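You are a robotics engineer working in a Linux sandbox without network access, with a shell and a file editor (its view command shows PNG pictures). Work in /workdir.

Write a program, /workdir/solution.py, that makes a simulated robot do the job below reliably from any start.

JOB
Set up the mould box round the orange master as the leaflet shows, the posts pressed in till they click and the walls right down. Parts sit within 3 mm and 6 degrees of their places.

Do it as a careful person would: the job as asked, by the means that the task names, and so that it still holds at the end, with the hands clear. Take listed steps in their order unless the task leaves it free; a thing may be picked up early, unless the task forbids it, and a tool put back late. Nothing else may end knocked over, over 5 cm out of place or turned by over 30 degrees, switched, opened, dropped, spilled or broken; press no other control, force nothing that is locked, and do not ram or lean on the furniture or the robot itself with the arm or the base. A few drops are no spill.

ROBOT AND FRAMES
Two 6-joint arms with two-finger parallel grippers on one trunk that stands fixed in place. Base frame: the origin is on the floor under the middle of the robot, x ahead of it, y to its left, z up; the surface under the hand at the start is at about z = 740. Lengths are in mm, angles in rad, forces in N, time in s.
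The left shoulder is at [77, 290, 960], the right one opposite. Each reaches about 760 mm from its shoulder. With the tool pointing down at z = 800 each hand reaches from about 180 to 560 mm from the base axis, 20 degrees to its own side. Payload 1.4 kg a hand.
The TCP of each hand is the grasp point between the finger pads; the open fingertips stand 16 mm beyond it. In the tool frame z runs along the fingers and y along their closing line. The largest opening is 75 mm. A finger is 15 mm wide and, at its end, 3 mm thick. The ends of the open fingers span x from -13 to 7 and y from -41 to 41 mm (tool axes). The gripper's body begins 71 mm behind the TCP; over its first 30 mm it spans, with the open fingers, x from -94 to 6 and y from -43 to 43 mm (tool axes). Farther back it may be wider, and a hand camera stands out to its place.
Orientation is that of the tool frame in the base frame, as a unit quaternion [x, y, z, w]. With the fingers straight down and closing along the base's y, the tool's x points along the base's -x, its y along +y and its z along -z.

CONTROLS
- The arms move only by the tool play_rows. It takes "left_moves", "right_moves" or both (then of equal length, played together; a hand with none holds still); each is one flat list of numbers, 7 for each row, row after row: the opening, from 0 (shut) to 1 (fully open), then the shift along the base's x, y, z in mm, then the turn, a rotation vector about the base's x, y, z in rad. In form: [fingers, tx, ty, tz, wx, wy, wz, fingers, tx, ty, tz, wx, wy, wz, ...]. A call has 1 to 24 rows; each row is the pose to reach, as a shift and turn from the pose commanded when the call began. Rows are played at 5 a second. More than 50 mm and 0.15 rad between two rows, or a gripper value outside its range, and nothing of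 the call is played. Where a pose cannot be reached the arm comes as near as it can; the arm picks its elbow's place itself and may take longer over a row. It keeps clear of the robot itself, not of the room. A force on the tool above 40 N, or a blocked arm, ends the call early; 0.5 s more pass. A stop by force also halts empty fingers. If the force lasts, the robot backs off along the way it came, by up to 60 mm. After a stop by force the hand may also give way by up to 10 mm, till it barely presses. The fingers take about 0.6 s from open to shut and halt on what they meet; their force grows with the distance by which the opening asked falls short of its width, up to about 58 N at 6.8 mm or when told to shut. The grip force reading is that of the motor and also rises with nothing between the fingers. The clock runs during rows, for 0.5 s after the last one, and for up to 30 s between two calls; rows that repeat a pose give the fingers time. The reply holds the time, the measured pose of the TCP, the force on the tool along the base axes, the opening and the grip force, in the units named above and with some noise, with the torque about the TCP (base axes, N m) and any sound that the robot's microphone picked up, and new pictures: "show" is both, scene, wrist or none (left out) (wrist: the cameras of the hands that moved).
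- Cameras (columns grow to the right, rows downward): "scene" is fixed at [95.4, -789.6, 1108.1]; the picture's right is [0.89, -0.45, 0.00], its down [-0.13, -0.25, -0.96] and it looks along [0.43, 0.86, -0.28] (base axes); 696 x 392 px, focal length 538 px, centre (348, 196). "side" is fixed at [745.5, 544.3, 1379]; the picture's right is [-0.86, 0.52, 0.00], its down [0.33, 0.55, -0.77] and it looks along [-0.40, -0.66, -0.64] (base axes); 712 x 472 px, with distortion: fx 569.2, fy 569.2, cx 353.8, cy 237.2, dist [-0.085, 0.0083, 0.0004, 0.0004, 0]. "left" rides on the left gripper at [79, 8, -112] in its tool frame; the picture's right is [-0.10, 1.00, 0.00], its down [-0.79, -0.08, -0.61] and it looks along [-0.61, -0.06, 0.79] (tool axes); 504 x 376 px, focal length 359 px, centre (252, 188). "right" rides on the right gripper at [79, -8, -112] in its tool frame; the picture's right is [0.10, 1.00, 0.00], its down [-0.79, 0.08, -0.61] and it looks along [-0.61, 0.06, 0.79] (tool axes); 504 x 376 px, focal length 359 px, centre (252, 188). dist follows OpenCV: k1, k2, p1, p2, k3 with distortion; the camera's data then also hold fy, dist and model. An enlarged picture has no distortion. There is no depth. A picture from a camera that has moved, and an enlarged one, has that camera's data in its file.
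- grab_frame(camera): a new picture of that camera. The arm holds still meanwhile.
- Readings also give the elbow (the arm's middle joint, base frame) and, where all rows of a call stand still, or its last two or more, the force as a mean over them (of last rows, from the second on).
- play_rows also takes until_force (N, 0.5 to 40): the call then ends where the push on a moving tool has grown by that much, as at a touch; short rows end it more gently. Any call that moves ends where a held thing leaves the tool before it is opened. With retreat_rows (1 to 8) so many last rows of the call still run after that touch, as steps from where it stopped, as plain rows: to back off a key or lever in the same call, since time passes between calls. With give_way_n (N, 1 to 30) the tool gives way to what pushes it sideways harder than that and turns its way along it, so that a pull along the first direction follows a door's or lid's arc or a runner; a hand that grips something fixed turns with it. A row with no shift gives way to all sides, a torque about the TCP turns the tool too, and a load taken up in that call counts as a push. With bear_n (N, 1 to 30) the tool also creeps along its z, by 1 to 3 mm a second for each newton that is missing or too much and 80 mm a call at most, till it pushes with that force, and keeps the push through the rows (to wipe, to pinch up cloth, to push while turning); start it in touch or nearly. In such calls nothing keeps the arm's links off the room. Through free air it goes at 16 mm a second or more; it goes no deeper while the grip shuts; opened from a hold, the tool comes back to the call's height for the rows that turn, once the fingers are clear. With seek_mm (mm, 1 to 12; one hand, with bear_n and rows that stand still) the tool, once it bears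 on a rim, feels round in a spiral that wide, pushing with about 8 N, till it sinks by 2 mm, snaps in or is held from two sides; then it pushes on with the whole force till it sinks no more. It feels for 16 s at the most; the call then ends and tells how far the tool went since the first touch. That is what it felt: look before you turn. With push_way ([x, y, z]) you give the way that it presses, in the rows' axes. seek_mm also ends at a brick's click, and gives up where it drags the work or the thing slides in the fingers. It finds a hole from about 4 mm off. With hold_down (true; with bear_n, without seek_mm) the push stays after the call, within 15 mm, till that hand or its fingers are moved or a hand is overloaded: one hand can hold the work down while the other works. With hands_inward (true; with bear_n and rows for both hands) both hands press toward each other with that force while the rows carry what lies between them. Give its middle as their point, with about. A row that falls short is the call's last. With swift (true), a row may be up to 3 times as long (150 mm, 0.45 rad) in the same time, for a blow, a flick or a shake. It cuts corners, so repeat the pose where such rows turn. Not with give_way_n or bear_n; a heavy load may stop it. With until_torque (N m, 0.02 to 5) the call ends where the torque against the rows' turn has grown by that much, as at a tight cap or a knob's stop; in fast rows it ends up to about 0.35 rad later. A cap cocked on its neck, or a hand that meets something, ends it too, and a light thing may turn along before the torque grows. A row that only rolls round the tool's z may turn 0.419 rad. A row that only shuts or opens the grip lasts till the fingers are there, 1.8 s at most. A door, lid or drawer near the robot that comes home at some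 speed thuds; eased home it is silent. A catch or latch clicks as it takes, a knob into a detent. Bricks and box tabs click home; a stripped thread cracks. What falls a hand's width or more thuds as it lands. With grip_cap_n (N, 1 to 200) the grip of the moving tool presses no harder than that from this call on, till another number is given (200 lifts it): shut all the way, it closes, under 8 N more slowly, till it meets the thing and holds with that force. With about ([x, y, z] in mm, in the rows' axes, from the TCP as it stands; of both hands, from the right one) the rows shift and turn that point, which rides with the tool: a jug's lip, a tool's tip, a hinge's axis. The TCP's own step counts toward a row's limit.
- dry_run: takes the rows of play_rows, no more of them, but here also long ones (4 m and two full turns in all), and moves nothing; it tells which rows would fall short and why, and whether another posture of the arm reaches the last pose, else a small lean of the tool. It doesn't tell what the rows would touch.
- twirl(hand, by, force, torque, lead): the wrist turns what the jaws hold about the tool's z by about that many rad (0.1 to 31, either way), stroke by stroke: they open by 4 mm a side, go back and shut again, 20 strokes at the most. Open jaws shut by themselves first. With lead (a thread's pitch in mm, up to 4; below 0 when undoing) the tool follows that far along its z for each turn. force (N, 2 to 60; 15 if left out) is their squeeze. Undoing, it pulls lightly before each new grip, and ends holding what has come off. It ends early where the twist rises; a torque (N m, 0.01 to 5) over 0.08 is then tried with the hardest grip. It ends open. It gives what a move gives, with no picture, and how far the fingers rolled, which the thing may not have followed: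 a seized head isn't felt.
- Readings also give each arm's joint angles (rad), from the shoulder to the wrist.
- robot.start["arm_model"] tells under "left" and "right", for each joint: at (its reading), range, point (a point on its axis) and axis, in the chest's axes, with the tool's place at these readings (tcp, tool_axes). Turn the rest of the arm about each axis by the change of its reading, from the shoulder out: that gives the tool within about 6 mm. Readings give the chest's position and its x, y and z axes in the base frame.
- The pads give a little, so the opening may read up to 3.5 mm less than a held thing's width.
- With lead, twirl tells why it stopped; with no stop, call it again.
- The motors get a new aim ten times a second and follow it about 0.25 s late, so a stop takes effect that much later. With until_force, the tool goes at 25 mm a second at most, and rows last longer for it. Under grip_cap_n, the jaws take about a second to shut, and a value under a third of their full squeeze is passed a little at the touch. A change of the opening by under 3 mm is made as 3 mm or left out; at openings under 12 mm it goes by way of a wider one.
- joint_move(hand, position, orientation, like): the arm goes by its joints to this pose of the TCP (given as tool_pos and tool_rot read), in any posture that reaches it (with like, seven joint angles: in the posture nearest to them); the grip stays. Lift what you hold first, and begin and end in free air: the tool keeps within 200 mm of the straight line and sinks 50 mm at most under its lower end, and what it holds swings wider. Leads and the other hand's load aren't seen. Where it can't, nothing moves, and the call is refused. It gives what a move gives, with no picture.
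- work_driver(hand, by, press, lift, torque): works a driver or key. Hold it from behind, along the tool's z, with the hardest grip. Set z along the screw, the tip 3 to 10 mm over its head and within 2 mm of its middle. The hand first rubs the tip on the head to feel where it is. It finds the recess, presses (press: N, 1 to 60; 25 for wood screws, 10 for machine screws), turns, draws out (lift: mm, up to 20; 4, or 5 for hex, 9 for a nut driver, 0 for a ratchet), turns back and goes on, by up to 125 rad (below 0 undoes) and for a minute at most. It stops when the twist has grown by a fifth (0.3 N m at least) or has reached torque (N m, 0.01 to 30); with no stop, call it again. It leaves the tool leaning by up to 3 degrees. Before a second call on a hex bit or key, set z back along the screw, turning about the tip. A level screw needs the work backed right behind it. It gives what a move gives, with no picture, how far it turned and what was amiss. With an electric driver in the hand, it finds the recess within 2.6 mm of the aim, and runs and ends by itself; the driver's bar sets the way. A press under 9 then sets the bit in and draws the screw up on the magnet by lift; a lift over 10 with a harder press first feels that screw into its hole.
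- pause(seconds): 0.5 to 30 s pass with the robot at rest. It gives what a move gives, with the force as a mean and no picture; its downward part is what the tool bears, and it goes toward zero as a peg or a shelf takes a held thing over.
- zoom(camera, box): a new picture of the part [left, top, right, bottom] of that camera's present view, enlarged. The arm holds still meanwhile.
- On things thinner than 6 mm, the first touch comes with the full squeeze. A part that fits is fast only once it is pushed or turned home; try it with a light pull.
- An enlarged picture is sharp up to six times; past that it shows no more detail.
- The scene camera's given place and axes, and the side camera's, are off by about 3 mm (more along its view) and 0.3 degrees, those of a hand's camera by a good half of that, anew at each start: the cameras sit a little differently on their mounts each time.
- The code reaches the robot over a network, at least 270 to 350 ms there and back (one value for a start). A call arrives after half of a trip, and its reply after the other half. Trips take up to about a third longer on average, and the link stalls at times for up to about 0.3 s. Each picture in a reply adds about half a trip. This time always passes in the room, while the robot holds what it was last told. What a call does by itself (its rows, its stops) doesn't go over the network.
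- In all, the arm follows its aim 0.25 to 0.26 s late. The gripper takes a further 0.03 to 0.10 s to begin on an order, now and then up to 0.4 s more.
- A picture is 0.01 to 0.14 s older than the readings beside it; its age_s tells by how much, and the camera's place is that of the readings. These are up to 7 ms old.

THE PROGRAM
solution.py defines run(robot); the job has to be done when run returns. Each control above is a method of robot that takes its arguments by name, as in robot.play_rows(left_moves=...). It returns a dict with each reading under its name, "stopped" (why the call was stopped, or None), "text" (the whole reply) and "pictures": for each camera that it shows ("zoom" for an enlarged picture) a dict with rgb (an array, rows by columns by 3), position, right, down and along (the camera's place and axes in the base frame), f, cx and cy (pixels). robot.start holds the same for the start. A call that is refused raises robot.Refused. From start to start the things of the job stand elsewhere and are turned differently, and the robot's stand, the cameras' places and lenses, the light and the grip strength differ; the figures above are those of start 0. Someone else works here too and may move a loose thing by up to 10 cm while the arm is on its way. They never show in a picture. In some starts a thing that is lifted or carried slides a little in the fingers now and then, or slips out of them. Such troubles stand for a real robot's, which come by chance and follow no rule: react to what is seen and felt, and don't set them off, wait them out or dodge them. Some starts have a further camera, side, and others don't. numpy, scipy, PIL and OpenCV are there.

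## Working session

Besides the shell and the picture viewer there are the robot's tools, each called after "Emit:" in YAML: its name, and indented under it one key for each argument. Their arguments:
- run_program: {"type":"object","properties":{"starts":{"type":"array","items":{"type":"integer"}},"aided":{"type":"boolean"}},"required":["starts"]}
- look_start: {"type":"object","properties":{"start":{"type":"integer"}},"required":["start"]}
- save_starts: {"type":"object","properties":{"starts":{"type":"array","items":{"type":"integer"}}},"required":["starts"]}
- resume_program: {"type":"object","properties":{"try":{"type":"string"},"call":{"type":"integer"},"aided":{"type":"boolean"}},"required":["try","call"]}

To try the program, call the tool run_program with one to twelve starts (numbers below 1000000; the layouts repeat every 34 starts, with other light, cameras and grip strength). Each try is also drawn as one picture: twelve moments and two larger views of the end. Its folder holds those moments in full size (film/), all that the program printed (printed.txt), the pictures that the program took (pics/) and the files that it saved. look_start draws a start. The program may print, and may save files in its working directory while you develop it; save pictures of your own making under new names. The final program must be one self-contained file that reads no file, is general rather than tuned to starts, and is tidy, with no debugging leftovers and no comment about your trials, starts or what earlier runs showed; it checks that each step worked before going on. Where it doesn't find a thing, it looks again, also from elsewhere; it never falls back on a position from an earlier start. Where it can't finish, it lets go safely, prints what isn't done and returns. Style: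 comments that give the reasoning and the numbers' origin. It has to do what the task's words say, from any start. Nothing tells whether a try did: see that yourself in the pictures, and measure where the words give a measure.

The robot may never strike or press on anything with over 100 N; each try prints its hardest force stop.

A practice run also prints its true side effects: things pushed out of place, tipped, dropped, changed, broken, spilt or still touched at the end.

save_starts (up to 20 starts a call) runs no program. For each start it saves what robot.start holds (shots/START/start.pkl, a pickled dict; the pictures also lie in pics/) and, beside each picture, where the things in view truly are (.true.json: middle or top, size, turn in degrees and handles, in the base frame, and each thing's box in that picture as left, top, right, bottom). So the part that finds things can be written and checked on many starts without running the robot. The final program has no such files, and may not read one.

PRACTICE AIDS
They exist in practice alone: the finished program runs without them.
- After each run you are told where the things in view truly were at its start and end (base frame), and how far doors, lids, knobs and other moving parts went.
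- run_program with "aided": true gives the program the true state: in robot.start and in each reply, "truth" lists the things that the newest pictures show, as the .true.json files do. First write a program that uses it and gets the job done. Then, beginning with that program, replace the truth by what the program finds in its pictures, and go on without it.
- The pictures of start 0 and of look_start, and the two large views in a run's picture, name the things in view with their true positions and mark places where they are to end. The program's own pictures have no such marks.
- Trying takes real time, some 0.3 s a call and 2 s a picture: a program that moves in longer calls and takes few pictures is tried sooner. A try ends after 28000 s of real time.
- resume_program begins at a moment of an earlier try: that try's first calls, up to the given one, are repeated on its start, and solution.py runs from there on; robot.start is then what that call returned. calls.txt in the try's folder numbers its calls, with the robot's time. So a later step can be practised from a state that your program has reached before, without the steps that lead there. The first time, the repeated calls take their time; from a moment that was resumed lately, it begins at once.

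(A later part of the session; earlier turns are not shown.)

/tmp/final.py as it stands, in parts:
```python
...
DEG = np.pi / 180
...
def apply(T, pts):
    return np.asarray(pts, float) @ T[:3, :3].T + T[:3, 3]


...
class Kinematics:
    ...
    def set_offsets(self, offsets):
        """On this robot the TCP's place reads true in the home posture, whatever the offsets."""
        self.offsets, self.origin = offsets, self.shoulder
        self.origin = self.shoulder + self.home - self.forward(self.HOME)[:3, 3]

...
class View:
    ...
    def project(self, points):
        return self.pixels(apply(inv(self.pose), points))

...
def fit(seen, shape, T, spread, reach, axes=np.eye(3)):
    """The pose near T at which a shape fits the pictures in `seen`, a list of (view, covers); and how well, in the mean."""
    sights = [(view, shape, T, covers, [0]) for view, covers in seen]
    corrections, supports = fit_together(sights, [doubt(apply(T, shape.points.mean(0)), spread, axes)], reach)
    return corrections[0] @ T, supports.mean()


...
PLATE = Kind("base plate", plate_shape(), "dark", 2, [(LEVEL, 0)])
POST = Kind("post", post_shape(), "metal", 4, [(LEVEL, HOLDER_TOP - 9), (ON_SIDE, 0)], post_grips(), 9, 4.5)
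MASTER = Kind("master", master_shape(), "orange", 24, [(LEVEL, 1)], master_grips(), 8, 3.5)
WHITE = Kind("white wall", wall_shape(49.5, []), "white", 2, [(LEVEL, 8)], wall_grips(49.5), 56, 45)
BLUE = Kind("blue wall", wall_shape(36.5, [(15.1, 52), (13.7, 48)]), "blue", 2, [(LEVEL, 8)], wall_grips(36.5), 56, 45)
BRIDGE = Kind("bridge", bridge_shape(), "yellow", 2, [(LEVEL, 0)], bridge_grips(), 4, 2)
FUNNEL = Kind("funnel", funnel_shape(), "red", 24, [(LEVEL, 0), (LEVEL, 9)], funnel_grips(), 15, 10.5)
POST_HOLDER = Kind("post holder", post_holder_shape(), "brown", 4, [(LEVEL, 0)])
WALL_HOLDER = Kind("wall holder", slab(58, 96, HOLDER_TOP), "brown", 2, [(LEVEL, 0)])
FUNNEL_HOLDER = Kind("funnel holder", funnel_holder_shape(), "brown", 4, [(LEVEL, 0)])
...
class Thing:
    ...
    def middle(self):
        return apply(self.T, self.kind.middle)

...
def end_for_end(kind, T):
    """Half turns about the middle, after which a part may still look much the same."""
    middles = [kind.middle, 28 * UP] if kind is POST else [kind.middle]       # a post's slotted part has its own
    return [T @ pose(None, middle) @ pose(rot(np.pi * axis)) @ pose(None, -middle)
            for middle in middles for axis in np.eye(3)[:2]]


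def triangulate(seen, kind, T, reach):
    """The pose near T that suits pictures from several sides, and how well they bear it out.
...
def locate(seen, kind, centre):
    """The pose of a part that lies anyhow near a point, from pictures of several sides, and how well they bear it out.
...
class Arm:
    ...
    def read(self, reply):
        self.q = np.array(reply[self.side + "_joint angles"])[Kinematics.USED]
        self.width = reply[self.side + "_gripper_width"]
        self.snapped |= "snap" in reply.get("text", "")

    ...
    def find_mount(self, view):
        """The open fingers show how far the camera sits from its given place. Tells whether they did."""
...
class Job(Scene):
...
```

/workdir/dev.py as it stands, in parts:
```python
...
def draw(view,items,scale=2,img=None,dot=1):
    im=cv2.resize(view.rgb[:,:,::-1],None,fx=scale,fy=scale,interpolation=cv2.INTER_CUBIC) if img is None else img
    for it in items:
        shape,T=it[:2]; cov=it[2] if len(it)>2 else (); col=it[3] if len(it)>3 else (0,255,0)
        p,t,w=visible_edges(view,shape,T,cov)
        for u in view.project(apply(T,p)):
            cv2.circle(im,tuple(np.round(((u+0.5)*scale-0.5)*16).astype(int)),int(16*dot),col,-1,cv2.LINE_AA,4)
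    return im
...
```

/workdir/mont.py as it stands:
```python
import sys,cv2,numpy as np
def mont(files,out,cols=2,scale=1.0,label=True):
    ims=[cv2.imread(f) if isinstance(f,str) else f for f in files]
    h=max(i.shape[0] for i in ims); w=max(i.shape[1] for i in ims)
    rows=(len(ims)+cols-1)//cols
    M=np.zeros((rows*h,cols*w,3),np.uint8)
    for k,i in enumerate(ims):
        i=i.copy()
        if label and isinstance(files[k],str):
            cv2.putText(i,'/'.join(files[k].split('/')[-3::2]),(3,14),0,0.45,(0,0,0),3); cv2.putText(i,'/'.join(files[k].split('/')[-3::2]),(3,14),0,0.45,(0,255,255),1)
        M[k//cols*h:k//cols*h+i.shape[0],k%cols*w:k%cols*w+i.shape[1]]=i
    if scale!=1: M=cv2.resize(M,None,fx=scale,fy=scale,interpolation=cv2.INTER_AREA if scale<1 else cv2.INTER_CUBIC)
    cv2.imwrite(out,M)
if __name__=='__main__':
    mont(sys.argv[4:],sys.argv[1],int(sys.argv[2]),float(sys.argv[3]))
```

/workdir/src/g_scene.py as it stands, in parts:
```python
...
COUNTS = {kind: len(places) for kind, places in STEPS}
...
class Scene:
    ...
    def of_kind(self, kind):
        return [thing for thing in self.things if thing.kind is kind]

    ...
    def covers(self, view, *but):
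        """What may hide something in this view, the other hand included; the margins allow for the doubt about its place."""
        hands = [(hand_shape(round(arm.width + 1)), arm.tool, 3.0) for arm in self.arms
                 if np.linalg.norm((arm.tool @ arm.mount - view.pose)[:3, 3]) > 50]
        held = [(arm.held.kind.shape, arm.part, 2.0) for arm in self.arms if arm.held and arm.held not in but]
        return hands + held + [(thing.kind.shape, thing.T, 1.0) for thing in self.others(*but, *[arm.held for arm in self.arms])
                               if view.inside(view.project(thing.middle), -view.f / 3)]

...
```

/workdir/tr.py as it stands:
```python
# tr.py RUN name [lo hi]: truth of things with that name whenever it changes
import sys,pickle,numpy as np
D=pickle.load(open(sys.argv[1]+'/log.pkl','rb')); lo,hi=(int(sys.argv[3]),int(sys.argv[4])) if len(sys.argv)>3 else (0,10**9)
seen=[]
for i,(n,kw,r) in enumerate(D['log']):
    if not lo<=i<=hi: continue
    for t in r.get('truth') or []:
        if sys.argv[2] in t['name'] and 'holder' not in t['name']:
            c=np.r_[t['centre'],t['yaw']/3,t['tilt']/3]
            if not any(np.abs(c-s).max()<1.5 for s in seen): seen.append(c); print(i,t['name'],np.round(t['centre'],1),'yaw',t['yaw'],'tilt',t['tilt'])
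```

```bash
cd /workdir; cat src/b_vision.py
```

```text
# ---------------------------------------------------------------- shapes

def box_corners(x, y, z):
    return np.array([[a, b, c] for a in x for b in y for c in z], float)


def ring(radius, z, n=20):
    a = np.arange(n) * 2 * np.pi / n
    return np.stack([radius * np.cos(a), radius * np.sin(a), np.full(n, float(z))], 1)


def rectangle(hx, hy, z, at=(0, 0)):
    return np.array([[-hx, -hy, z], [hx, -hy, z], [hx, hy, z], [-hx, hy, z]], float) + [*at, 0]


class Shape:
    """Convex solids, which hide and collide, and points on the edges that show in a picture."""

    def __init__(self):
        self.solids, self.corners, self.flanks = [], [], []
        self.points, self.tangents, self.weights = np.zeros((0, 3)), np.zeros((0, 3)), np.zeros(0)

    def solid(self, corners):
        corners = np.asarray(corners, float)
        self.solids.append(np.unique(ConvexHull(corners).equations.round(5), axis=0))
        self.corners.append(corners)
        return self

    def add(self, points, tangents, weight):
        self.points = np.vstack([self.points, points])
        self.tangents = np.vstack([self.tangents, np.broadcast_to(tangents, np.shape(points))])
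        self.weights = np.r_[self.weights, np.full(len(points), float(weight))]

    def line(self, a, b, step, trim=0.0, weight=1.0):
        a, b = np.array(a, float), np.array(b, float)
        t = unit(b - a)
        a, b = a + trim * t, b - trim * t
        n = max(1, int(round(np.linalg.norm(b - a) / step)))
        self.add(a + ((np.arange(n) + 0.5) / n)[:, None] * (b - a), t, weight)

    def loop(self, corners, step, trim=0.0, weight=1.0):
        for a, b in zip(corners, np.roll(corners, -1, 0)):
            self.line(a, b, step, trim, weight)

    def circle(self, radius, z, n, weight=1.0):
        points = ring(radius, z, n)
        self.add(points, unit(np.cross(UP, points)), weight)

    def flank(self, r0, z0, r1, z1, n, weight=1.0):
        """A cone about the z axis: its outline depends on where it is seen from."""
        self.flanks.append((r0, z0, r1, z1, n, weight))

    def join(self, other, T):
        """Takes in another shape at pose T; a round one has to stand on the z axis."""
        for corners, planes in zip(other.corners, other.solids):
            self.corners.append(apply(T, corners))
            self.solids.append(planes @ inv(T))
        self.points, self.weights = np.vstack([self.points, apply(T, other.points)]), np.r_[self.weights, other.weights]
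        self.tangents = np.vstack([self.tangents, other.tangents @ T[:3, :3].T])
        self.flanks += [(r0, z0 + T[2, 3], r1, z1 + T[2, 3], n, weight) for r0, z0, r1, z1, n, weight in other.flanks]

    def edges(self, eye):
        """Edge points, their directions and weights for an eye given in the shape's axes."""
        points, tangents, weights = [self.points], [self.tangents], [self.weights]
        for r0, z0, r1, z1, n, weight in self.flanks:
            c = (r0 + (r1 - r0) * (eye[2] - z0) / (z1 - z0)) / max(np.hypot(*eye[:2]), 1e-6)
            if abs(c) < 0.97:
                for a in np.arctan2(eye[1], eye[0]) + np.array([-1, 1]) * np.arccos(c):
                    p0, p1 = (np.array([r * np.cos(a), r * np.sin(a), z]) for r, z in ((r0, z0), (r1, z1)))
                    points.append(p0 + ((np.arange(n) + 0.5) / n)[:, None] * (p1 - p0))
                    tangents.append(np.tile(unit(p1 - p0), (n, 1)))
                    weights.append(np.full(n, weight))
        return np.vstack(points), np.vstack(tangents), np.concatenate(weights)

    def hides(self, eye, points, grow):
        """Which of the points (shape's axes) lie behind or in the solids grown by `grow` mm."""
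        hidden = np.zeros(len(points), bool)
        rays = points - eye
        for planes in self.solids:
            outside = planes[:, :3] @ eye + planes[:, 3] - grow
            rate = rays @ planes[:, :3].T
            t = -outside / np.where(np.abs(rate) < 1e-9, 1e-9, rate)
            enter = np.where(rate < 0, t, 0).max(1)
            hidden |= np.maximum(enter, 0) < np.minimum(np.where(rate >= 0, t, 1).min(1), 1)
        return hidden

    def distance(self, points):
        """Distance of the points (shape's axes) from the solids; never too large, below 0 inside."""
        return np.min([(points @ p[:, :3].T + p[:, 3]).max(-1) for p in self.solids], 0)


# ---------------------------------------------------------------- pictures

class View:
    """A picture without distortion, with the pose of its camera (x right, y down, z along)."""

    def __init__(self, picture):
        self.f, self.centre = picture["f"], np.array([picture["cx"], picture["cy"]]) - 0.5
        rgb = np.ascontiguousarray(picture["rgb"])
        if picture.get("dist") is not None:
            K = np.array([[self.f, 0, self.centre[0]], [0, picture.get("fy", self.f), self.centre[1]], [0, 0, 1]])
            square = K.copy()
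            square[1, 1] = self.f
            rgb = cv2.undistort(rgb, K, np.array(picture["dist"], float), None, square)
        self.rgb = rgb
        self.size = np.array(rgb.shape[1::-1])
        u, _, vt = np.linalg.svd(np.stack([picture["right"], picture["down"], picture["along"]], 1))
        self.pose = pose(u @ vt, picture["position"])
        self.blurred, self.maps, self.covers = {}, {}, []

    def smooth(self, sigma):
        if sigma not in self.blurred:
            # The root evens out the contrast of edges on dark and on bright things.
            level = np.sqrt(self.rgb.astype(np.float32) + 8) * 20
            self.blurred[sigma] = cv2.GaussianBlur(level, (0, 0), sigma)
        return self.blurred[sigma]

    def tints(self):
        """Logs of red over green, blue over green and brightness, each less the wooden table's."""
        if "tints" not in self.maps:
            level = np.log(cv2.GaussianBlur(self.rgb.astype(np.float32), (0, 0), 1.0) + 4)
            tints = np.dstack([level[..., 0] - level[..., 1], level[..., 2] - level[..., 1], level.mean(2)])
            # Wood is bright, a little red and poor in blue; it fills most of a picture, so it serves as a grey card.
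            wood = ((tints > [-0.05, -0.7, 4.6]) & (tints < [0.4, -0.11, 6])).all(2)
            self.maps["tints"] = tints - np.median(tints[wood] if wood.any() else tints.reshape(-1, 3), 0)
        return self.maps["tints"]

    def clear(self):
        """1 where a pixel isn't hidden by the camera's own hand, else 0."""
        if "clear" not in self.maps:
            mask = np.ones(self.size[::-1], np.float32)
            for shape, place, _ in self.covers:
                for corners in shape.corners:
                    pixels = np.clip(self.project(apply(place, corners)), -9000, 9000)
                    cv2.fillConvexPoly(mask, cv2.convexHull(pixels.astype(np.int32)), 0)
            self.maps["clear"] = cv2.erode(mask, np.ones((5, 5)))
        return self.maps["clear"]

    def edge_map(self, blur):
        """For 8 directions of an edge's normal: how near (0 to 1) each pixel is to a clear edge, on a scale of `blur` px."""
        if blur not in self.maps:
            level = self.smooth(1.0)
            gx, gy = (cv2.Sobel(level, -1, *order, ksize=1, scale=0.5) for order in ((1, 0), (0, 1)))
            xx, yy, xy = (gx * gx).sum(2), (gy * gy).sum(2), (gx * gy).sum(2)
            angle, slope = 0.5 * np.arctan2(2 * xy, xx - yy), np.sqrt((xx + yy + np.hypot(xx - yy, 2 * xy)) / 2)
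            here, across = np.dstack(np.meshgrid(*map(np.arange, self.size))), np.dstack([np.cos(angle), np.sin(angle)])
            crest = (slope >= sample(slope, here + across)) & (slope >= sample(slope, here - across))
            strength = crest * slope ** 2 / (slope ** 2 + 5.0 ** 2)     # 5 levels a pixel, well over the grain, count half
            layers = [(strength * np.exp(-0.5 * (wrap(angle - k * np.pi / 8, np.pi) / 0.28) ** 2)).astype(np.float32)
                      for k in range(8)]
            fall = np.exp(-0.5 * (np.arange(-2 * blur, 2 * blur + 1) / blur) ** 2)
            for axis in (1, 2):
                layers = np.max([w * np.roll(layers, k - 2 * blur, axis) for k, w in enumerate(fall.astype(np.float32))], 0)
            self.maps[blur] = layers
        return self.maps[blur]

    def move(self, correction):
        self.pose = correction @ self.pose
        self.covers = [(shape, correction @ T, margin) for shape, T, margin in self.covers]

    def pixels(self, points):
        """Pixels of points given in the camera's axes."""
        return self.centre + self.f * points[..., :2] / np.maximum(points[..., 2:], 1.0)

    def project(self, points):
        return self.pixels(apply(inv(self.pose), points))

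    def inside(self, pixels, border=0):
        return ((pixels >= border) & (pixels <= self.size - 1 - border)).all(-1)


def sample(image, pixels):
    """Bilinear values of an image at pixels (..., 2)."""
    flat = pixels.reshape(-1, 2).astype(np.float32)
    padded = np.zeros((-(-max(len(flat), 1) // 1024) * 1024, 2), np.float32)
    padded[:len(flat)] = flat
    values = cv2.remap(image, padded.reshape(-1, 1024, 2), None, cv2.INTER_LINEAR, borderMode=cv2.BORDER_REPLICATE)
    return values.reshape(len(padded), -1)[:len(flat)].reshape(pixels.shape[:-1] + image.shape[2:])


def visible_edges(view, shape, T, covers=()):
    """Edge points and directions (shape's axes) and weights that the view shows of a shape at pose T.

    `covers` lists (shape, pose, margin) of what may stand in the way.
    """
    eye = apply(inv(T), view.pose[:3, 3])
    points, tangents, weights = shape.edges(eye)
    world = apply(T, points)
    local = apply(inv(view.pose), world)
    keep = view.inside(view.pixels(local), 3) & (local[:, 2] > 20)
    keep &= np.abs((unit(points - eye) * tangents).sum(1)) < 0.985
    keep[keep] = ~shape.hides(eye, points[keep], -0.12)
    for other, place, margin in covers:
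        back = inv(place)
        keep[keep] = ~other.hides(apply(back, view.pose[:3, 3]), apply(back, world[keep]), margin)
    return points[keep], tangents[keep], weights[keep]


def outline(view, T, points, tangents):
    """Camera-frame points, pixels and picture normals of edge points of a shape at pose T."""
    M = inv(view.pose) @ T
    local = apply(M, points)
    pixels = view.pixels(local)
    along = unit(view.pixels(local + 0.1 * tangents @ M[:3, :3].T) - pixels)
    return local, pixels, along[:, ::-1] * [1, -1]


def edge_candidates(view, pixels, normals, reach, sigma):
    """The colour steps within `reach` px along each normal: offsets and strengths (0 to 1), (n, 4) each."""
    step = 0.5 * max(1.0, sigma)
    n = int(np.ceil(reach / step)) + 2
    across = np.arange(-n, n + 1) * step
    along = normals[:, ::-1] * [1, -1]
    grid = pixels[:, None, None] + across[None, :, None, None] * normals[:, None, None]
    grid = grid + (np.array([-1.5, 0, 1.5]) * max(1.0, sigma))[None, None, :, None] * along[:, None, None]
    colour = sample(view.smooth(sigma), grid)
    profile = colour.mean(2)
    slope = np.linalg.norm(profile[:, 2:] - profile[:, :-2], axis=2) / (2 * step)
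    sideways = np.linalg.norm(colour[:, 2:-2, 2] - colour[:, 2:-2, 0], axis=2) / (3 * max(1.0, sigma))
    a, b, c = slope[:, :-2], slope[:, 1:-1], slope[:, 2:]
    # A step of 14 levels counts half; steps that run across the model's edge count nothing.
    height = np.maximum(b - 1.5 * sideways, 0) * np.hypot(sigma, 0.8) * 2.5
    strength = np.where((b >= a) & (b > c), height ** 2 / (height ** 2 + 14.0 ** 2), 0)
    strength *= view.inside(grid[:, 2:-2, 1], 1)
    offset = across[2:-2] + step * 0.5 * (a - c) / np.minimum(a - 2 * b + c, -1e-6)
    best = np.argsort(-strength - 1e-4 * height, 1)[:, :4]
    strength = np.take_along_axis(strength, best, 1)
    return np.where(strength > 0, np.take_along_axis(offset, best, 1), 0), strength


def soft_match(offsets, strengths, predicted, width):
    """For each edge point the offset that the candidates agree on, and how well they support it."""
    weight = strengths * np.exp(-0.5 * ((offsets - predicted[:, None]) / width) ** 2)
    sharp = weight ** 2
    return (sharp * offsets).sum(1) / (sharp.sum(1) + 1e-30), weight.max(1)


def twist_rows(view, local, normals, pivot):
    """How far (px) each edge point moves along its normal per shift and turn (base axes) about `pivot`."""
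    R = view.pose[:3, :3]
    push = np.c_[normals, -(normals * local[:, :2]).sum(1) / local[:, 2]] * (view.f / local[:, 2:]) @ R.T
    return np.c_[push, np.cross(apply(view.pose, local) - pivot, push)]


def shown(view, shape, T, covers):
    """The share of the edges that face the camera which lie in the picture and behind nothing."""
    eye = apply(inv(T), view.pose[:3, 3])
    points, _, weights = shape.edges(eye)
    return visible_edges(view, shape, T, [*view.covers, *covers])[2].sum() / weights[~shape.hides(eye, points, -0.12)].sum()


def doubt(pivot, spread, axes=np.eye(3)):
    """How far off something may be: shifts (mm) along `axes`, then turns (degrees) about them through the pivot."""
    frame = np.kron(np.eye(2), axes)
    return pivot, frame @ np.diag((np.array(spread) * [1, 1, 1, DEG, DEG, DEG]) ** -2.0) @ frame.T


def fit_together(sights, doubts, reach):
    """Lays the edges of shapes on those of pictures, which are first sought within `reach` mm.

    A sight is (view, shape, pose, covers, the indices of the doubts that move the shape in that view).
    Gives a correction (4 x 4, base frame) for each doubt, and for each sight its support: the share of its edges
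    that were met. A shape at its true pose has a support of 0.5 to 0.8, as some edges always lack contrast; on wood
    grain or clutter it gets 0.3 at most. All the limits on support in this file lie between the two, the lower the
    more else speaks for the pose.
    """
    def corrections():
        return [pose(rot(twist[3:]), pivot + twist[:3]) @ pose(None, -pivot) for (pivot, _), twist in zip(doubts, twists)]

    twists, prior = np.zeros((len(doubts), 6)), block_diag(*[information for _, information in doubts])
    scales = np.array([view.f / np.linalg.norm(apply(T, shape.points.mean(0)) - view.pose[:3, 3])
                       for view, shape, T, _, _ in sights])
    # The search narrows down to 0.6 mm, which is how true the shapes are, or to a picture's blur of 2 px.
    finest = np.maximum(2.0, 0.6 * scales)
    widest = np.maximum(reach * scales, finest)
    for spans in [*np.geomspace(widest, finest, 2 + int(2 * np.log(widest / finest).max())), finest]:
        terms, supports = {}, np.zeros(len(sights))
        for i, (view, shape, T, covers, indices) in enumerate(sights):
            for k in indices:
                T = corrections()[k] @ T
            points, tangents, weights = visible_edges(view, shape, T, [*view.covers, *covers])
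            if len(points) >= 12:
                local, pixels, normals = outline(view, T, points, tangents)
                rows = np.hstack([twist_rows(view, local, normals, pivot + twists[k, :3]) * (k in indices)
                                  for k, (pivot, _) in enumerate(doubts)])
                sigma = max(0.7, round(min(spans[i] / 6, 3) * 2) / 2)
                terms[i] = rows, weights, edge_candidates(view, pixels, normals, spans[i], sigma)
        step = np.zeros(twists.size)
        for narrowing in np.geomspace(0.6, 0.28, 4):
            information, pull = prior.copy(), -prior @ twists.ravel()
            for i, (rows, weights, candidates) in terms.items():
                found, agreed = soft_match(*candidates, rows @ step, narrowing * spans[i])
                # Neighbouring points err alike, so an outline is worth about 40 separate ones at most.
                trust = weights * agreed / (narrowing * spans[i]) ** 2 / max(1, weights.sum() / 40)
                information += rows.T @ (rows * trust[:, None])
                pull += rows.T @ (trust * found)
                supports[i] = (weights * agreed).sum() / weights.sum()
            step = np.linalg.solve(information, pull)
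        twists += step.reshape(-1, 6)
    return corrections(), supports


def fit(seen, shape, T, spread, reach, axes=np.eye(3)):
    """The pose near T at which a shape fits the pictures in `seen`, a list of (view, covers); and how well, in the mean."""
    sights = [(view, shape, T, covers, [0]) for view, covers in seen]
    corrections, supports = fit_together(sights, [doubt(apply(T, shape.points.mean(0)), spread, axes)], reach)
    return corrections[0] @ T, supports.mean()


def best_fit(seen, shape, T, others, spread, reach, axes=np.eye(3)):
    """Fits from T and from other poses that the thing may have jumped to, which have to fit clearly better."""
    def merit(found):
        jump = np.linalg.norm(apply(found[0], shape.points) - apply(T, shape.points), axis=1).mean()
        return found[1] - 0.05 * min(jump / 6, 1)

    starts = [(T, reach), (T, reach / 2), *product(others, [2.5])]
    return max((fit(seen, shape, start, spread, r, axes) for start, r in starts), key=merit)


def sweep(view, shape, poses, shifts, covers=(), most=4):
    """Tries each pose at many shifts, 2 mm apart, in a wide picture; gives those where most edges meet the picture's."""
    found = []
    for T in poses:
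        points, tangents, weights = visible_edges(view, shape, T, [*view.covers, *covers])
        if len(points) >= 12:
            some = np.searchsorted(np.cumsum(weights), (np.arange(150) + 0.5) / 150 * weights.sum())
            local, _, normals = outline(view, T, points[some], tangents[some])
            pixels = view.pixels(local + (shifts @ view.pose[:3, :3])[:, None])
            layer = np.round(np.arctan2(normals[:, 1], normals[:, 0]) / (np.pi / 8)) % 8
            edges = view.edge_map(int(np.clip(round(view.f / np.median(local[:, 2])), 1, 4))).reshape(-1, view.size[0])
            scores = (sample(edges, pixels + layer[:, None] * [0, view.size[1]]) * view.inside(pixels, 1)).mean(1)
            for _ in range(2):
                found.append((scores.max(), shifted(T, shifts[scores.argmax()])))
                scores[np.linalg.norm(shifts - shifts[scores.argmax()], axis=1) < 4.5] = 0
    return [T for _, T in sorted(found, key=lambda entry: -entry[0])[:most]]


def lattice(x, y, z):
    """Points 2 mm apart in a box of these half sizes."""
    return np.array(list(product(*(np.arange(-(half // 2) * 2, half + 0.1, 2.0) for half in (x, y, z)))))
```

```bash
cd /workdir; cat t55.py | head -70; cat dev.py | head -80; python3 nl.py runs/023_start150 778 795 'fallen,fallen?'; ls runs/023_start150/pics | grep -E '^7[89]' | grep png
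```

```text
import sys,pickle,glob,numpy as np
from t52 import *
run,side=sys.argv[1:3]
D=pickle.load(open(run+'/log.pkl','rb'))
print([ (i,kw['hand']) for i,(n,kw,r) in enumerate(D['log']) if n=='joint_move'])
A=[a for a in aims(run) if a[1]==side]; prev=None
line=''
for i,s,a,q,e,n in A:
    bend=q[2]+np.arctan2(245,60)-np.pi/2
    if prev is not None and n>5:
        lag=np.sign(q-prev)*Arm.LAG*(np.abs(q-prev)>0.3*DEG)
        d=a-q-lag
        line+='%d b%.1f r%+.1f t%+.1f | '%(i,bend,d[2]*258*np.sin(bend/2),np.degrees(d[0]))
    prev=q
print(line)
import json,glob,pickle,hashlib,os,sys,time
from PIL import Image
from mont import mont
def load_src(*names):
    for n in (names or [f for f in sorted(glob.glob('/workdir/src/[a-z]_*.py'))]):
        exec(compile(open(n).read(),n,'exec'),globals())
load_src()
np.set_printoptions(precision=2,suppress=True,linewidth=190)
def load_pic(f):
    p=json.load(open(f[:-4]+'.json')); p['rgb']=np.array(Image.open(f).convert('RGB')); return p
def draw(view,items,scale=2,img=None,dot=1):
    im=cv2.resize(view.rgb[:,:,::-1],None,fx=scale,fy=scale,interpolation=cv2.INTER_CUBIC) if img is None else img
    for it in items:
        shape,T=it[:2]; cov=it[2] if len(it)>2 else (); col=it[3] if len(it)>3 else (0,255,0)
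        p,t,w=visible_edges(view,shape,T,cov)
        for u in view.project(apply(T,p)):
            cv2.circle(im,tuple(np.round(((u+0.5)*scale-0.5)*16).astype(int)),int(16*dot),col,-1,cv2.LINE_AA,4)
    return im
def shape_fit(make,par,views,Ts,free,schedule=((12,2.0),(8,1.5),(4,1.0),(2.5,0.7),(2,0.7),(1.5,0.7)),prior=(30,0.1),covers=None,verbose=True):
    """fit shape parameters and one pose per view"""
    par=dict(par); Ts=[T.copy() for T in Ts]; n=len(free); T0=[T.copy() for T in Ts]; p0=dict(par)
    for reach,sigma in schedule:
        S=make(**par); D=[make(**dict(par,**{k:par[k]+1e-3})) for k in free]
        data=[]
        for i,(v,T) in enumerate(zip(views,Ts)):
            eye=apply(inv(T),v.pose[:3,3]); P,Tn,W=S.edges(eye)
            p,t,w=visible_edges(v,S,T,covers[i] if covers else ())
            if len(p)==0: data.append(None); continue
            idx=np.array([np.abs(P-x).sum(1).argmin() for x in p])
            loc,px,nr=outline(v,T,p,t); J=twist_rows(v,loc,nr,T[:3,3])
            Js=np.stack([(J[:,:3]*((d.edges(eye)[0][idx]-p)@T[:3,:3].T/1e-3)).sum(1) for d in D],1) if n else np.zeros((len(p),0))
            data.append((J,Js,w,*edge_candidates(v,px,nr,reach,sigma)))
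        N=n+6*len(Ts); x=np.zeros(N)
        for width in np.geomspace(reach*0.6,max(reach*0.25,0.5),5):
            H=np.zeros((N,N)); g=np.zeros(N); sup=[]
            H[np.arange(n),np.arange(n)]=1/3.0**2; g[:n]=[(p0[k]-par[k])/9 for k in free]
            for i,d in enumerate(data):
                s=slice(n+6*i,n+6*i+6); L=np.diag([prior[0]**-2.]*3+[prior[1]**-2.]*3); H[s,s]+=L; g[s]+=L@np.r_[gap(Ts[i],T0[i])]
                if d is None: sup.append(0); continue
                J,Js,w,o,st=d; ix=np.r_[np.arange(n),np.arange(N)[s]]; A=np.c_[Js,J]
                m,c=soft_match(o,st,A@x[ix],width); ww=w*c/width**2
                H[np.ix_(ix,ix)]+=A.T@(A*ww[:,None]); g[ix]+=A.T@(ww*m); sup.append((c*w).sum()/w.sum())
            x=np.linalg.solve(H,g)
        for k,d in zip(free,x[:n]): par[k]+=d
        Ts=[nudged(T,x[n+6*i:n+6*i+3],x[n+6*i+3:n+6*i+6]) for i,T in enumerate(Ts)]
    if verbose: print({k:round(float(par[k]),2) for k in free},'sd',np.sqrt(np.diag(np.linalg.inv(H)))[:n],'support',np.array(sup))
    return par,Ts,np.array(sup)
787 fallen? blue wall 0.72 [ 386.7 -157.9  774. ]
793 fallen blue wall 0.81 [ 387.2 -154.2  799.8] up [-0.02, 0.0, -1.0]
780_zoom.png
788_left.png
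791_right.png
795_zoom.png
```

```bash
cd /workdir; head -60 t51.py; echo ------; head -40 t52.py; ls -t t*.py | head -8; grep -l "locate(" t*.py
```

```text
import sys,pickle,numpy as np
from dev import *
D=pickle.load(open(sys.argv[1]+'/log.pkl','rb')); lo,hi=int(sys.argv[2]),int(sys.argv[3])
N={}
for n in D['notes']:
    if n[1] in('nudge','hover'): N.setdefault(n[0],[]).append((n[1],np.round(n[2],1).tolist()))
for i in range(lo,hi):
    n,kw,r=D['log'][i]
    if n=='play_rows':
        sd='left' if 'left_moves' in kw else 'right'; q=np.array(r[sd+'_joint angles'])[Kinematics.USED]
        bend=q[2]+np.arctan2(245,60)-np.pi/2
        print(i,sd[0],len(kw[sd+'_moves'])//7,np.round(np.degrees(q),1).tolist(),'bend %.2f'%bend,np.round(kw[sd+'_moves'][-6:-3],1).tolist(),[l[:90] for l in r['text'].split('\n') if 'short' in l or 'reach' in l or 'note' in l])
    for x in N.get(i,[]): print('      ',*x)
------
import sys,pickle,numpy as np
from dev import *
def aims(run):
    D=pickle.load(open(run+'/log.pkl','rb')); st=D['log'][0][2]
    K={s:Kinematics(st,s) for s in('left','right')}; T={}; out=[]
    for i,(n,kw,r) in enumerate(D['log']):
        if 'refused' in r: continue
        if n=='joint_move': T[kw['hand']]=pose(Rotation.from_quat(kw['orientation']).as_matrix(),kw['position'])
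        if n=='play_rows':
            sd='left' if 'left_moves' in kw else 'right'
            if r['stopped'] or 'out of reach' in r['text']: T.pop(sd,None)
            if sd not in T: continue
            m=kw[sd+'_moves'][-6:]; T[sd]=nudged(T[sd],np.array(m[:3]),np.array(m[3:]))
            lb=Kinematics.LEAST_BEND; Kinematics.LEAST_BEND=0.05; a=K[sd].inverse(T[sd])[0][0]; Kinematics.LEAST_BEND=lb
            q=np.array(r[sd+'_joint angles'])[Kinematics.USED]
            out.append((i,sd,a,q,K[sd].forward(q)[:3,3]-r[sd+'_tool_pos'],len(kw[sd+'_moves'])//7))
    return out
if __name__=='__main__':
  for i,sd,a,q,e,n in aims(sys.argv[1]):
    if int(sys.argv[2])<=i<=int(sys.argv[3]) and sd==sys.argv[4]: print(i,n,'bend %.2f'%(q[2]+np.arctan2(245,60)-np.pi/2),'aim-q',np.degrees(a-q).round(1),'model-read',e.round(1))
t53.py
t55.py
t54.py
t52.py
t51.py
t50.py
t49.py
t48.py
t27.py
t29.py
```

```bash
cd /workdir; cat > rp.py <<'E'
# replay helper: Scene of a logged run, with its pictures by call number
import sys,pickle,re,ast
from dev import *
class Replay:
    def __init__(s,run):
        s.run=run; s.D=pickle.load(open(run+'/log.pkl','rb')); s.log=s.D['log']; s.notes=s.D['notes']
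        hf=run+'/hashes.pkl'
        if not os.path.exists(hf):
            pickle.dump({hashlib.md5(np.ascontiguousarray(np.array(Image.open(f).convert('RGB'))).tobytes()).hexdigest():f for f in glob.glob(run+'/pics/*.png')},open(hf,'wb'))
        s.H=pickle.load(open(hf,'rb'))
        s.Refused=Exception; s.start=s.full(0)
        s.job=Job(s)
        for arm in s.job.arms: arm.find_mount(arm.view(s.start['pictures'][arm.side]))
        line=[l for l in open(run+'/printed.txt') if l.startswith('cal')][-1]
        for arm,o in zip(s.job.arms,re.findall(r'array\((\[[^\]]*\])\)',line)): arm.true.set_offsets(np.array(ast.literal_eval(o))*DEG)
    def note(s,*a): pass
    def full(s,i):
        r=dict(s.log[i][2]); r['pictures']={c:dict(p,rgb=np.array(Image.open(s.H[p['rgb']]).convert('RGB'))) for c,p in r['pictures'].items() if p['rgb'] in s.H}
        return r
    def at(s,i):
        for j in range(i,-1,-1):
            if 'left_joint angles' in s.log[j][2]:
                for arm in s.job.arms: arm.read(s.log[j][2])
                return
    def view(s,i):
        s.at(i); r=s.full(i); side=s.log[i][1]['camera']; arm=s.job.arms[side=='right']
        return arm.view(next(iter(r['pictures'].values())))
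    def things(s,i):
        n=[n for n in s.notes if n[1]=='things' and n[0]<=i][-1]
        K={k.name:k for k in (PLATE,POST,MASTER,WHITE,BLUE,BRIDGE,FUNNEL,POST_HOLDER,WALL_HOLDER,FUNNEL_HOLDER)}
        return [Thing(K[a],T) for a,T in n[2]]
    def pics(s,lo,hi): return [i for i in range(lo,hi+1) if s.log[i][0] in('grab_frame','zoom')]
E
cat > t56.py <<'E'
from rp import *
R=Replay('runs/023_start150'); J=R.job
P=R.pics(781,793); print(P)
th=R.things(790); J.plate=th[0]
J.things=[t for t in th if t.kind not in COUNTS]+[t for t in th if t.kind is BLUE and t.middle[0]>430]
views=[R.view(i) for i in P[1:]]
for v in views: v.covers+=[(BLUE.shape,t.T,1.0) for t in J.of_kind(BLUE)]
seen=[(v,J.covers(v)) for v in views]
T0=[n for n in R.notes if n[1]=='fallen' and n[0]==793][0][4]
ims=[]
for T in [T0]+end_for_end(BLUE,T0):
    U,m=triangulate(seen,BLUE,T,4); U,m2=triangulate(seen,BLUE,U,2.5); print(np.round(U[2,:3],2),apply(U,BLUE.middle),m,m2,[round(fit([s],BLUE.shape,U,(2,2,2,1,1,1),3)[1],2) for s in seen])
for v,c in seen:
    im=draw(v,[(BLUE.shape,T0,c)],3); u=(v.project(apply(T0,BLUE.middle))*3).astype(int); ims.append(im[max(u[1]-200,0):,max(u[0]-220,0):][:400,:440])
cv2.imwrite('/tmp/a.png',np.hstack([cv2.copyMakeBorder(i,0,400-i.shape[0],0,440-i.shape[1],0) for i in ims]))
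E
export OMP_NUM_THREADS=1 OPENBLAS_NUM_THREADS=1; time python3 t56.py
```

```text
[785, 787, 789, 791, 793]
[-0.02  0.   -1.  ] [ 387.24 -154.74  773.8 ] 0.712782656264025 0.716549246015738 [np.float64(0.0), np.float64(0.88), np.float64(0.0), np.float64(0.74)]
[-0.01 -0.    1.  ] [ 387.2  -154.7   773.87] 0.7803611825030544 0.7813621204230401 [np.float64(0.0), np.float64(0.77), np.float64(0.0), np.float64(0.81)]
[0.01 0.   1.  ] [ 387.2  -154.7   773.87] 0.7804783841094594 0.7807417172427503 [np.float64(0.0), np.float64(0.77), np.float64(0.0), np.float64(0.81)]
real	0m7.344s
user	0m6.495s
sys	0m0.388s
```

```bash
cd /workdir; sed -i 's/P\[1:\]/P[2:]/' t56.py; cat >> t56.py <<'E'
T,m=locate(seen,BLUE,np.array([386.7,-157.9,774.])); print(T[2,:3],m)
E
export OMP_NUM_THREADS=1 OPENBLAS_NUM_THREADS=1; time python3 t56.py
```

```text
[785, 787, 789, 791, 793]
[-0.02  0.   -1.  ] [ 387.26 -154.7   773.76] 0.8057305002439125 0.8056883235188778 [np.float64(0.88), np.float64(0.0), np.float64(0.74)]
[-0.01 -0.    1.  ] [ 387.24 -154.68  773.82] 0.7940687789503418 0.7938095629526051 [np.float64(0.77), np.float64(0.0), np.float64(0.81)]
[0.01 0.   1.  ] [ 387.23 -154.68  773.82] 0.794188039285909 0.7946726548986264 [np.float64(0.77), np.float64(0.0), np.float64(0.81)]
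[-0.02  0.   -1.  ] 0.8088470287467125
real	0m7.512s
user	0m6.981s
sys	0m0.500s
```

View /tmp/a.png

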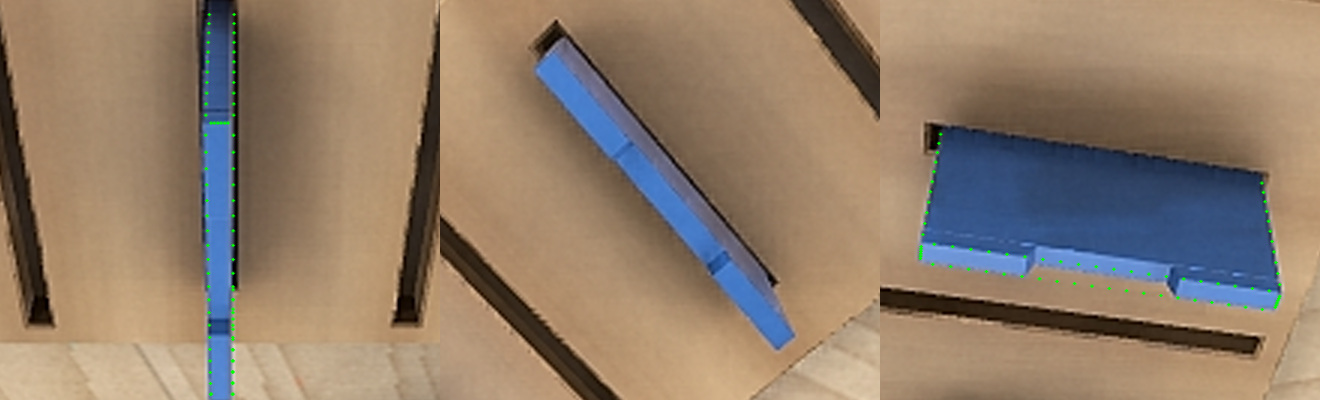

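```bash
cd /workdir; cat runs/023_start156/printed.txt | cut -c1-160 | head -60; python3 nl.py runs/023_start156 520 99999 'move,trouble,pass,placed,drill,fallen,fallen?,take,gripped,landed,near' | tail -90 | cut -c1-170; python3 tr.py runs/023_start156 "white wall" 520 2000
```

```text
cal 14 1.1 [array([ 0.5, -0. , -0.1,  0.8,  1.4, -2.5]), array([ 0.3,  0.2, -1.3, -3.5, -1.1, -1.8])]
DRILL white wall lift [ 557. -218.  785.] 493
DRILL white wall lift [ 459. -222.  822.] 538
TROUBLE Moved the white wall slipped out 541
TROUBLE Trouble the white wall wasn't gripped 562
TROUBLE Moved the white wall wasn't gripped 572
TROUBLE Moved the white wall isn't where it was 585
TROUBLE Trouble the white wall wasn't gripped 608
TROUBLE Moved the white wall isn't where it was 616
TROUBLE Moved no way was found to move a white wall 624
TROUBLE Trouble the white wall isn't under the hand 640
TROUBLE Moved the white wall isn't under the hand 648
TROUBLE Moved no way was found to move a white wall 663
TROUBLE Moved the white wall isn't where it was 679
TROUBLE Moved the white wall isn't where it was 694
WATCHDOG
  File "<frozen runpy>", line 203, in _run_module_as_main
  File "<frozen runpy>", line 88, in _run_code
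  File "solution.py", line 2653, in run
    _run(L)
  File "solution.py", line 2572, in run
    job.work()
  File "solution.py", line 2530, in work
    self.recover(trouble)
  File "solution.py", line 2504, in recover
    if not self.find_strays():
  File "solution.py", line 2068, in find_strays
    return bool(strays) and all([self.seek(thing.kind, thing.middle[:2] + round_about) for thing in strays])
  File "solution.py", line 2048, in seek
    for score, T in search(screened(arm.picture()), kind, at, 200, 4.0, 4, kind.falls()):
  File "solution.py", line 985, in search
    found = matches(view, kind, rests or kind.rests, centre, radius, slack, most)
  File "solution.py", line 978, in matches
    scores = edge_scores(view, kind, T, some, int(np.clip(round(0.7 * slack * scale), 1, 8))) * np.sqrt(colour)
  File "solution.py", line 947, in edge_scores
    layer = np.round(np.arctan2(u - u1, v1 - v) / (np.pi / 8)) % 8
561 trouble the white wall wasn't gripped
564 move white wall left 5.1 tilt 48 [  0. -42.]
567 take left white wall [ 1.7  2.3 -0.8 -0.  -2.  -0.1] 23.0
569 near 0.36 [ 4.2  2.6 -3.1]
570 landed [ 1.2  0.6 -1.5 -0.1  0.3 -0.1]
571 gripped 0.0 [ 0.9  0.2 -1.5 -0.1  0.3  0. ]
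571 trouble the white wall wasn't gripped
578 fallen? white wall 0.87 [849.2 -80.  763.8]
578 fallen white wall 0.00
578 fallen? white wall 0.81 [841.2 -64.  762.4]
578 fallen? white wall 0.80 [789.2 -88.  804.4]
580 fallen white wall 0.68 [ 796.6 -108.8  790.9] up [-0.37, 0.84, 0.39]
580 move white wall right 12.3 tilt 45 [  0. -42.]
584 trouble the white wall isn't where it was
590 fallen? white wall 0.88 [923.2 -24.6 761.5]
590 fallen white wall 0.00
590 fallen? white wall 0.86 [931.2 -40.6 763.8]
590 fallen? white wall 0.85 [767.2  51.4 807.7]
592 fallen white wall 0.00
592 fallen? white wall 0.85 [ 611.2 -116.6  816.1]
600 fallen white wall 0.51 [629.9 -65.6 801.5] up [0.19, -0.78, -0.59]
600 move white wall right 3.7 tilt 41 [  0. -42.]
603 take right white wall [-1.9 -4.6 -3.5  0.4 -1.4 -0.2] 23.0
605 near 0.60 [-4.8  3.7  2.3]
606 landed [-0.1 -0.9  0.4  0.3 -0.1  0.1]
607 gripped 0.0 [ 0.1 -0.4  1.7  0.3 -0.2 -0.1]
607 trouble the white wall wasn't gripped
610 move white wall left 6.0 tilt 33 [  0. -42.]
615 trouble the white wall isn't where it was
621 fallen? white wall 0.79 [791.9 -95.4 804.4]
623 fallen white wall 0.58 [ 838.5 -125.8  772.7] up [-0.25, 0.85, -0.46]
623 trouble no way was found to move a white wall
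629 fallen? white wall 0.79 [751.5 -67.5 818.6]
631 fallen white wall 0.55 [725.5 -49.1 830.4] up [-0.29, 0.87, -0.4]
631 move white wall right 5.5 tilt 48 [  0. -42.]
637 take right white wall [ 1.5  1.6  5.6  0.1 -4.3  2.4] 23.0
639 near 0.25 [ 5.1 -5.8 -2.3]
639 trouble the white wall isn't under the hand
642 move white wall right 6.8 tilt 48 [  0. -42.]
645 take right white wall [-4.  -0.5  2.7 -0.1  0.2  0.2] 23.0
647 near 0.19 [ 3.5 -3.9 -2.2]
647 trouble the white wall isn't under the hand
654 fallen? white wall 0.88 [821.2  57.3 795.1]
654 fallen white wall 0.00
654 fallen? white wall 0.87 [857.2  65.3 776.1]
654 fallen white wall 0.00
654 fallen? white wall 0.86 [849.2  49.3 776.1]
654 fallen? white wall 0.86 [801.2   5.3 792.5]
656 fallen white wall 0.00
658 fallen? white wall 0.89 [943.2 123.3 761.5]
658 fallen white wall 0.00
658 fallen? white wall 0.89 [883.2 119.3 765.7]
658 fallen white wall 0.00
658 fallen? white wall 0.89 [891.2  75.3 771.3]
658 fallen white wall 0.00
658 fallen? white wall 0.88 [903.2 115.3 765.7]
660 fallen? white wall 0.86 [715.2  35.3 818.1]
662 fallen white wall 0.78 [700.6   9.3 785.4] up [-0.85, 0.52, 0.11]
662 trouble no way was found to move a white wall
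668 fallen? white wall 0.87 [775.9  53.7 805.8]
670 fallen white wall 0.00
670 fallen? white wall 0.86 [763.9 -10.3 776.1]
672 fallen white wall 0.00
672 fallen? white wall 0.86 [867.9 113.7 763.8]
672 fallen white wall 0.00
672 fallen? white wall 0.86 [715.9  17.7 818.1]
674 fallen white wall 0.79 [684.3  58.3 789.8] up [0.86, 0.49, -0.14]
674 move white wall left 59.8 tilt 12 None
678 trouble the white wall isn't where it was
685 fallen? white wall 0.87 [842.3 -93.5 763.8]
685 fallen white wall 0.00
685 fallen? white wall 0.85 [850.3  26.5 762.4]
687 fallen white wall 0.00
687 fallen? white wall 0.85 [762.3  -5.5 814.7]
689 fallen white wall 0.40 [778.3 -40.1 756.9] up [0.41, -0.8, 0.43]
689 move white wall right 21.3 tilt 41 [  0. -42.]
693 trouble the white wall isn't where it was
699 fallen? white wall 0.87 [841.7  48.1 776.1]
699 fallen white wall 0.00
699 fallen? white wall 0.87 [905.7  76.1 765.7]
699 fallen white wall 0.00
699 fallen? white wall 0.86 [933.7 -47.9 761.5]
699 fallen white wall 0.00
699 fallen? white wall 0.86 [881.7  60.1 771.3]
701 fallen? white wall 0.89 [835.7  62.1 776.1]
701 fallen? white wall 0.88 [915.7 134.1 765.7]
701 fallen white wall 0.00
701 fallen? white wall 0.88 [915.7 102.1 763.8]
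701 fallen? white wall 0.88 [795.7  34.1 805.8]
703 fallen white wall 0.00
520 long white wall [ 461. -222.  774.] yaw -86.0 tilt 0
520 long white wall [427.  10. 782.] yaw -90.0 tilt 0
536 long white wall [ 461. -222.  789.] yaw -86.0 tilt 0
537 long white wall [ 460. -222.  825.] yaw -86.0 tilt 0
```

```bash
cd /workdir; python3 nl.py runs/023_start156 535 572 'move,trouble,pass,placed,drill,fallen,fallen?,take,gripped,landed,near,examine' | cut -c1-170; cat > t57.py <<'E'
from rp import *
R=Replay('runs/023_start156'); J=R.job
P=R.pics(541,562); print(P)
ims=[]
for i in P[1:7]:
    v=R.view(i); im=v.rgb[:,:,::-1].copy(); cv2.putText(im,str(i),(5,20),0,0.7,(0,0,255),2); ims.append(im)
cv2.imwrite('/tmp/a.png',np.vstack([np.hstack(ims[:3]),np.hstack(ims[3:6])]))
E
python3 t57.py
```

```text
535 gripped 4.0 [ 0.4 -0.5  0.5  0.  -0.3 -0. ]
537 drill white wall lift
540 trouble the white wall slipped out
547 fallen? white wall 0.69 [ 607.3 -118.4  816.1]
553 fallen white wall 0.56 [637.1 -46.3 792.3] up [0.04, 0.78, -0.62]
553 move white wall left 3.0 tilt 33 [  0. -42.]
557 examine l white wall [676.9 -37.2 760.1] 0.45 0.44 0.16 0.48 0.66 0.26 [-0.9  2.9 -5.8 -0.4  0.  -1.1]
557 take left white wall [-0.9  2.9 -5.8 -0.4  0.  -1.1] 23.0
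559 examine l white wall [676.  -34.3 754.3] 0.26 0.26 0.25 0.38 0.25 0.31 [ 2.9 -1.6  1.6 -0.5  1.8 -1.3]
559 near 0.38 [ 2.9 -1.6  1.6]
560 landed [ 0.  -1.3  0.5 -0.2  0.2 -0.1]
561 gripped 0.0 [-0.4 -0.5 -0.2  0.1  0.2  0.2]
561 trouble the white wall wasn't gripped
564 move white wall left 5.1 tilt 48 [  0. -42.]
567 examine l white wall [676.  -34.3 754.3] 0.67 0.65 [ 1.7  2.3 -0.8 -0.  -2.  -0.1]
567 take left white wall [ 1.7  2.3 -0.8 -0.  -2.  -0.1] 23.0
569 examine l white wall [677.8 -32.  753.5] 0.22 0.24 0.18 0.19 0.36 0.30 [ 4.2  2.6 -3.1 -0.2  1.5 -0.5]
569 near 0.36 [ 4.2  2.6 -3.1]
570 landed [ 1.2  0.6 -1.5 -0.1  0.3 -0.1]
571 gripped 0.0 [ 0.9  0.2 -1.5 -0.1  0.3  0. ]
571 trouble the white wall wasn't gripped
[545, 547, 549, 551, 553, 557, 559]
```

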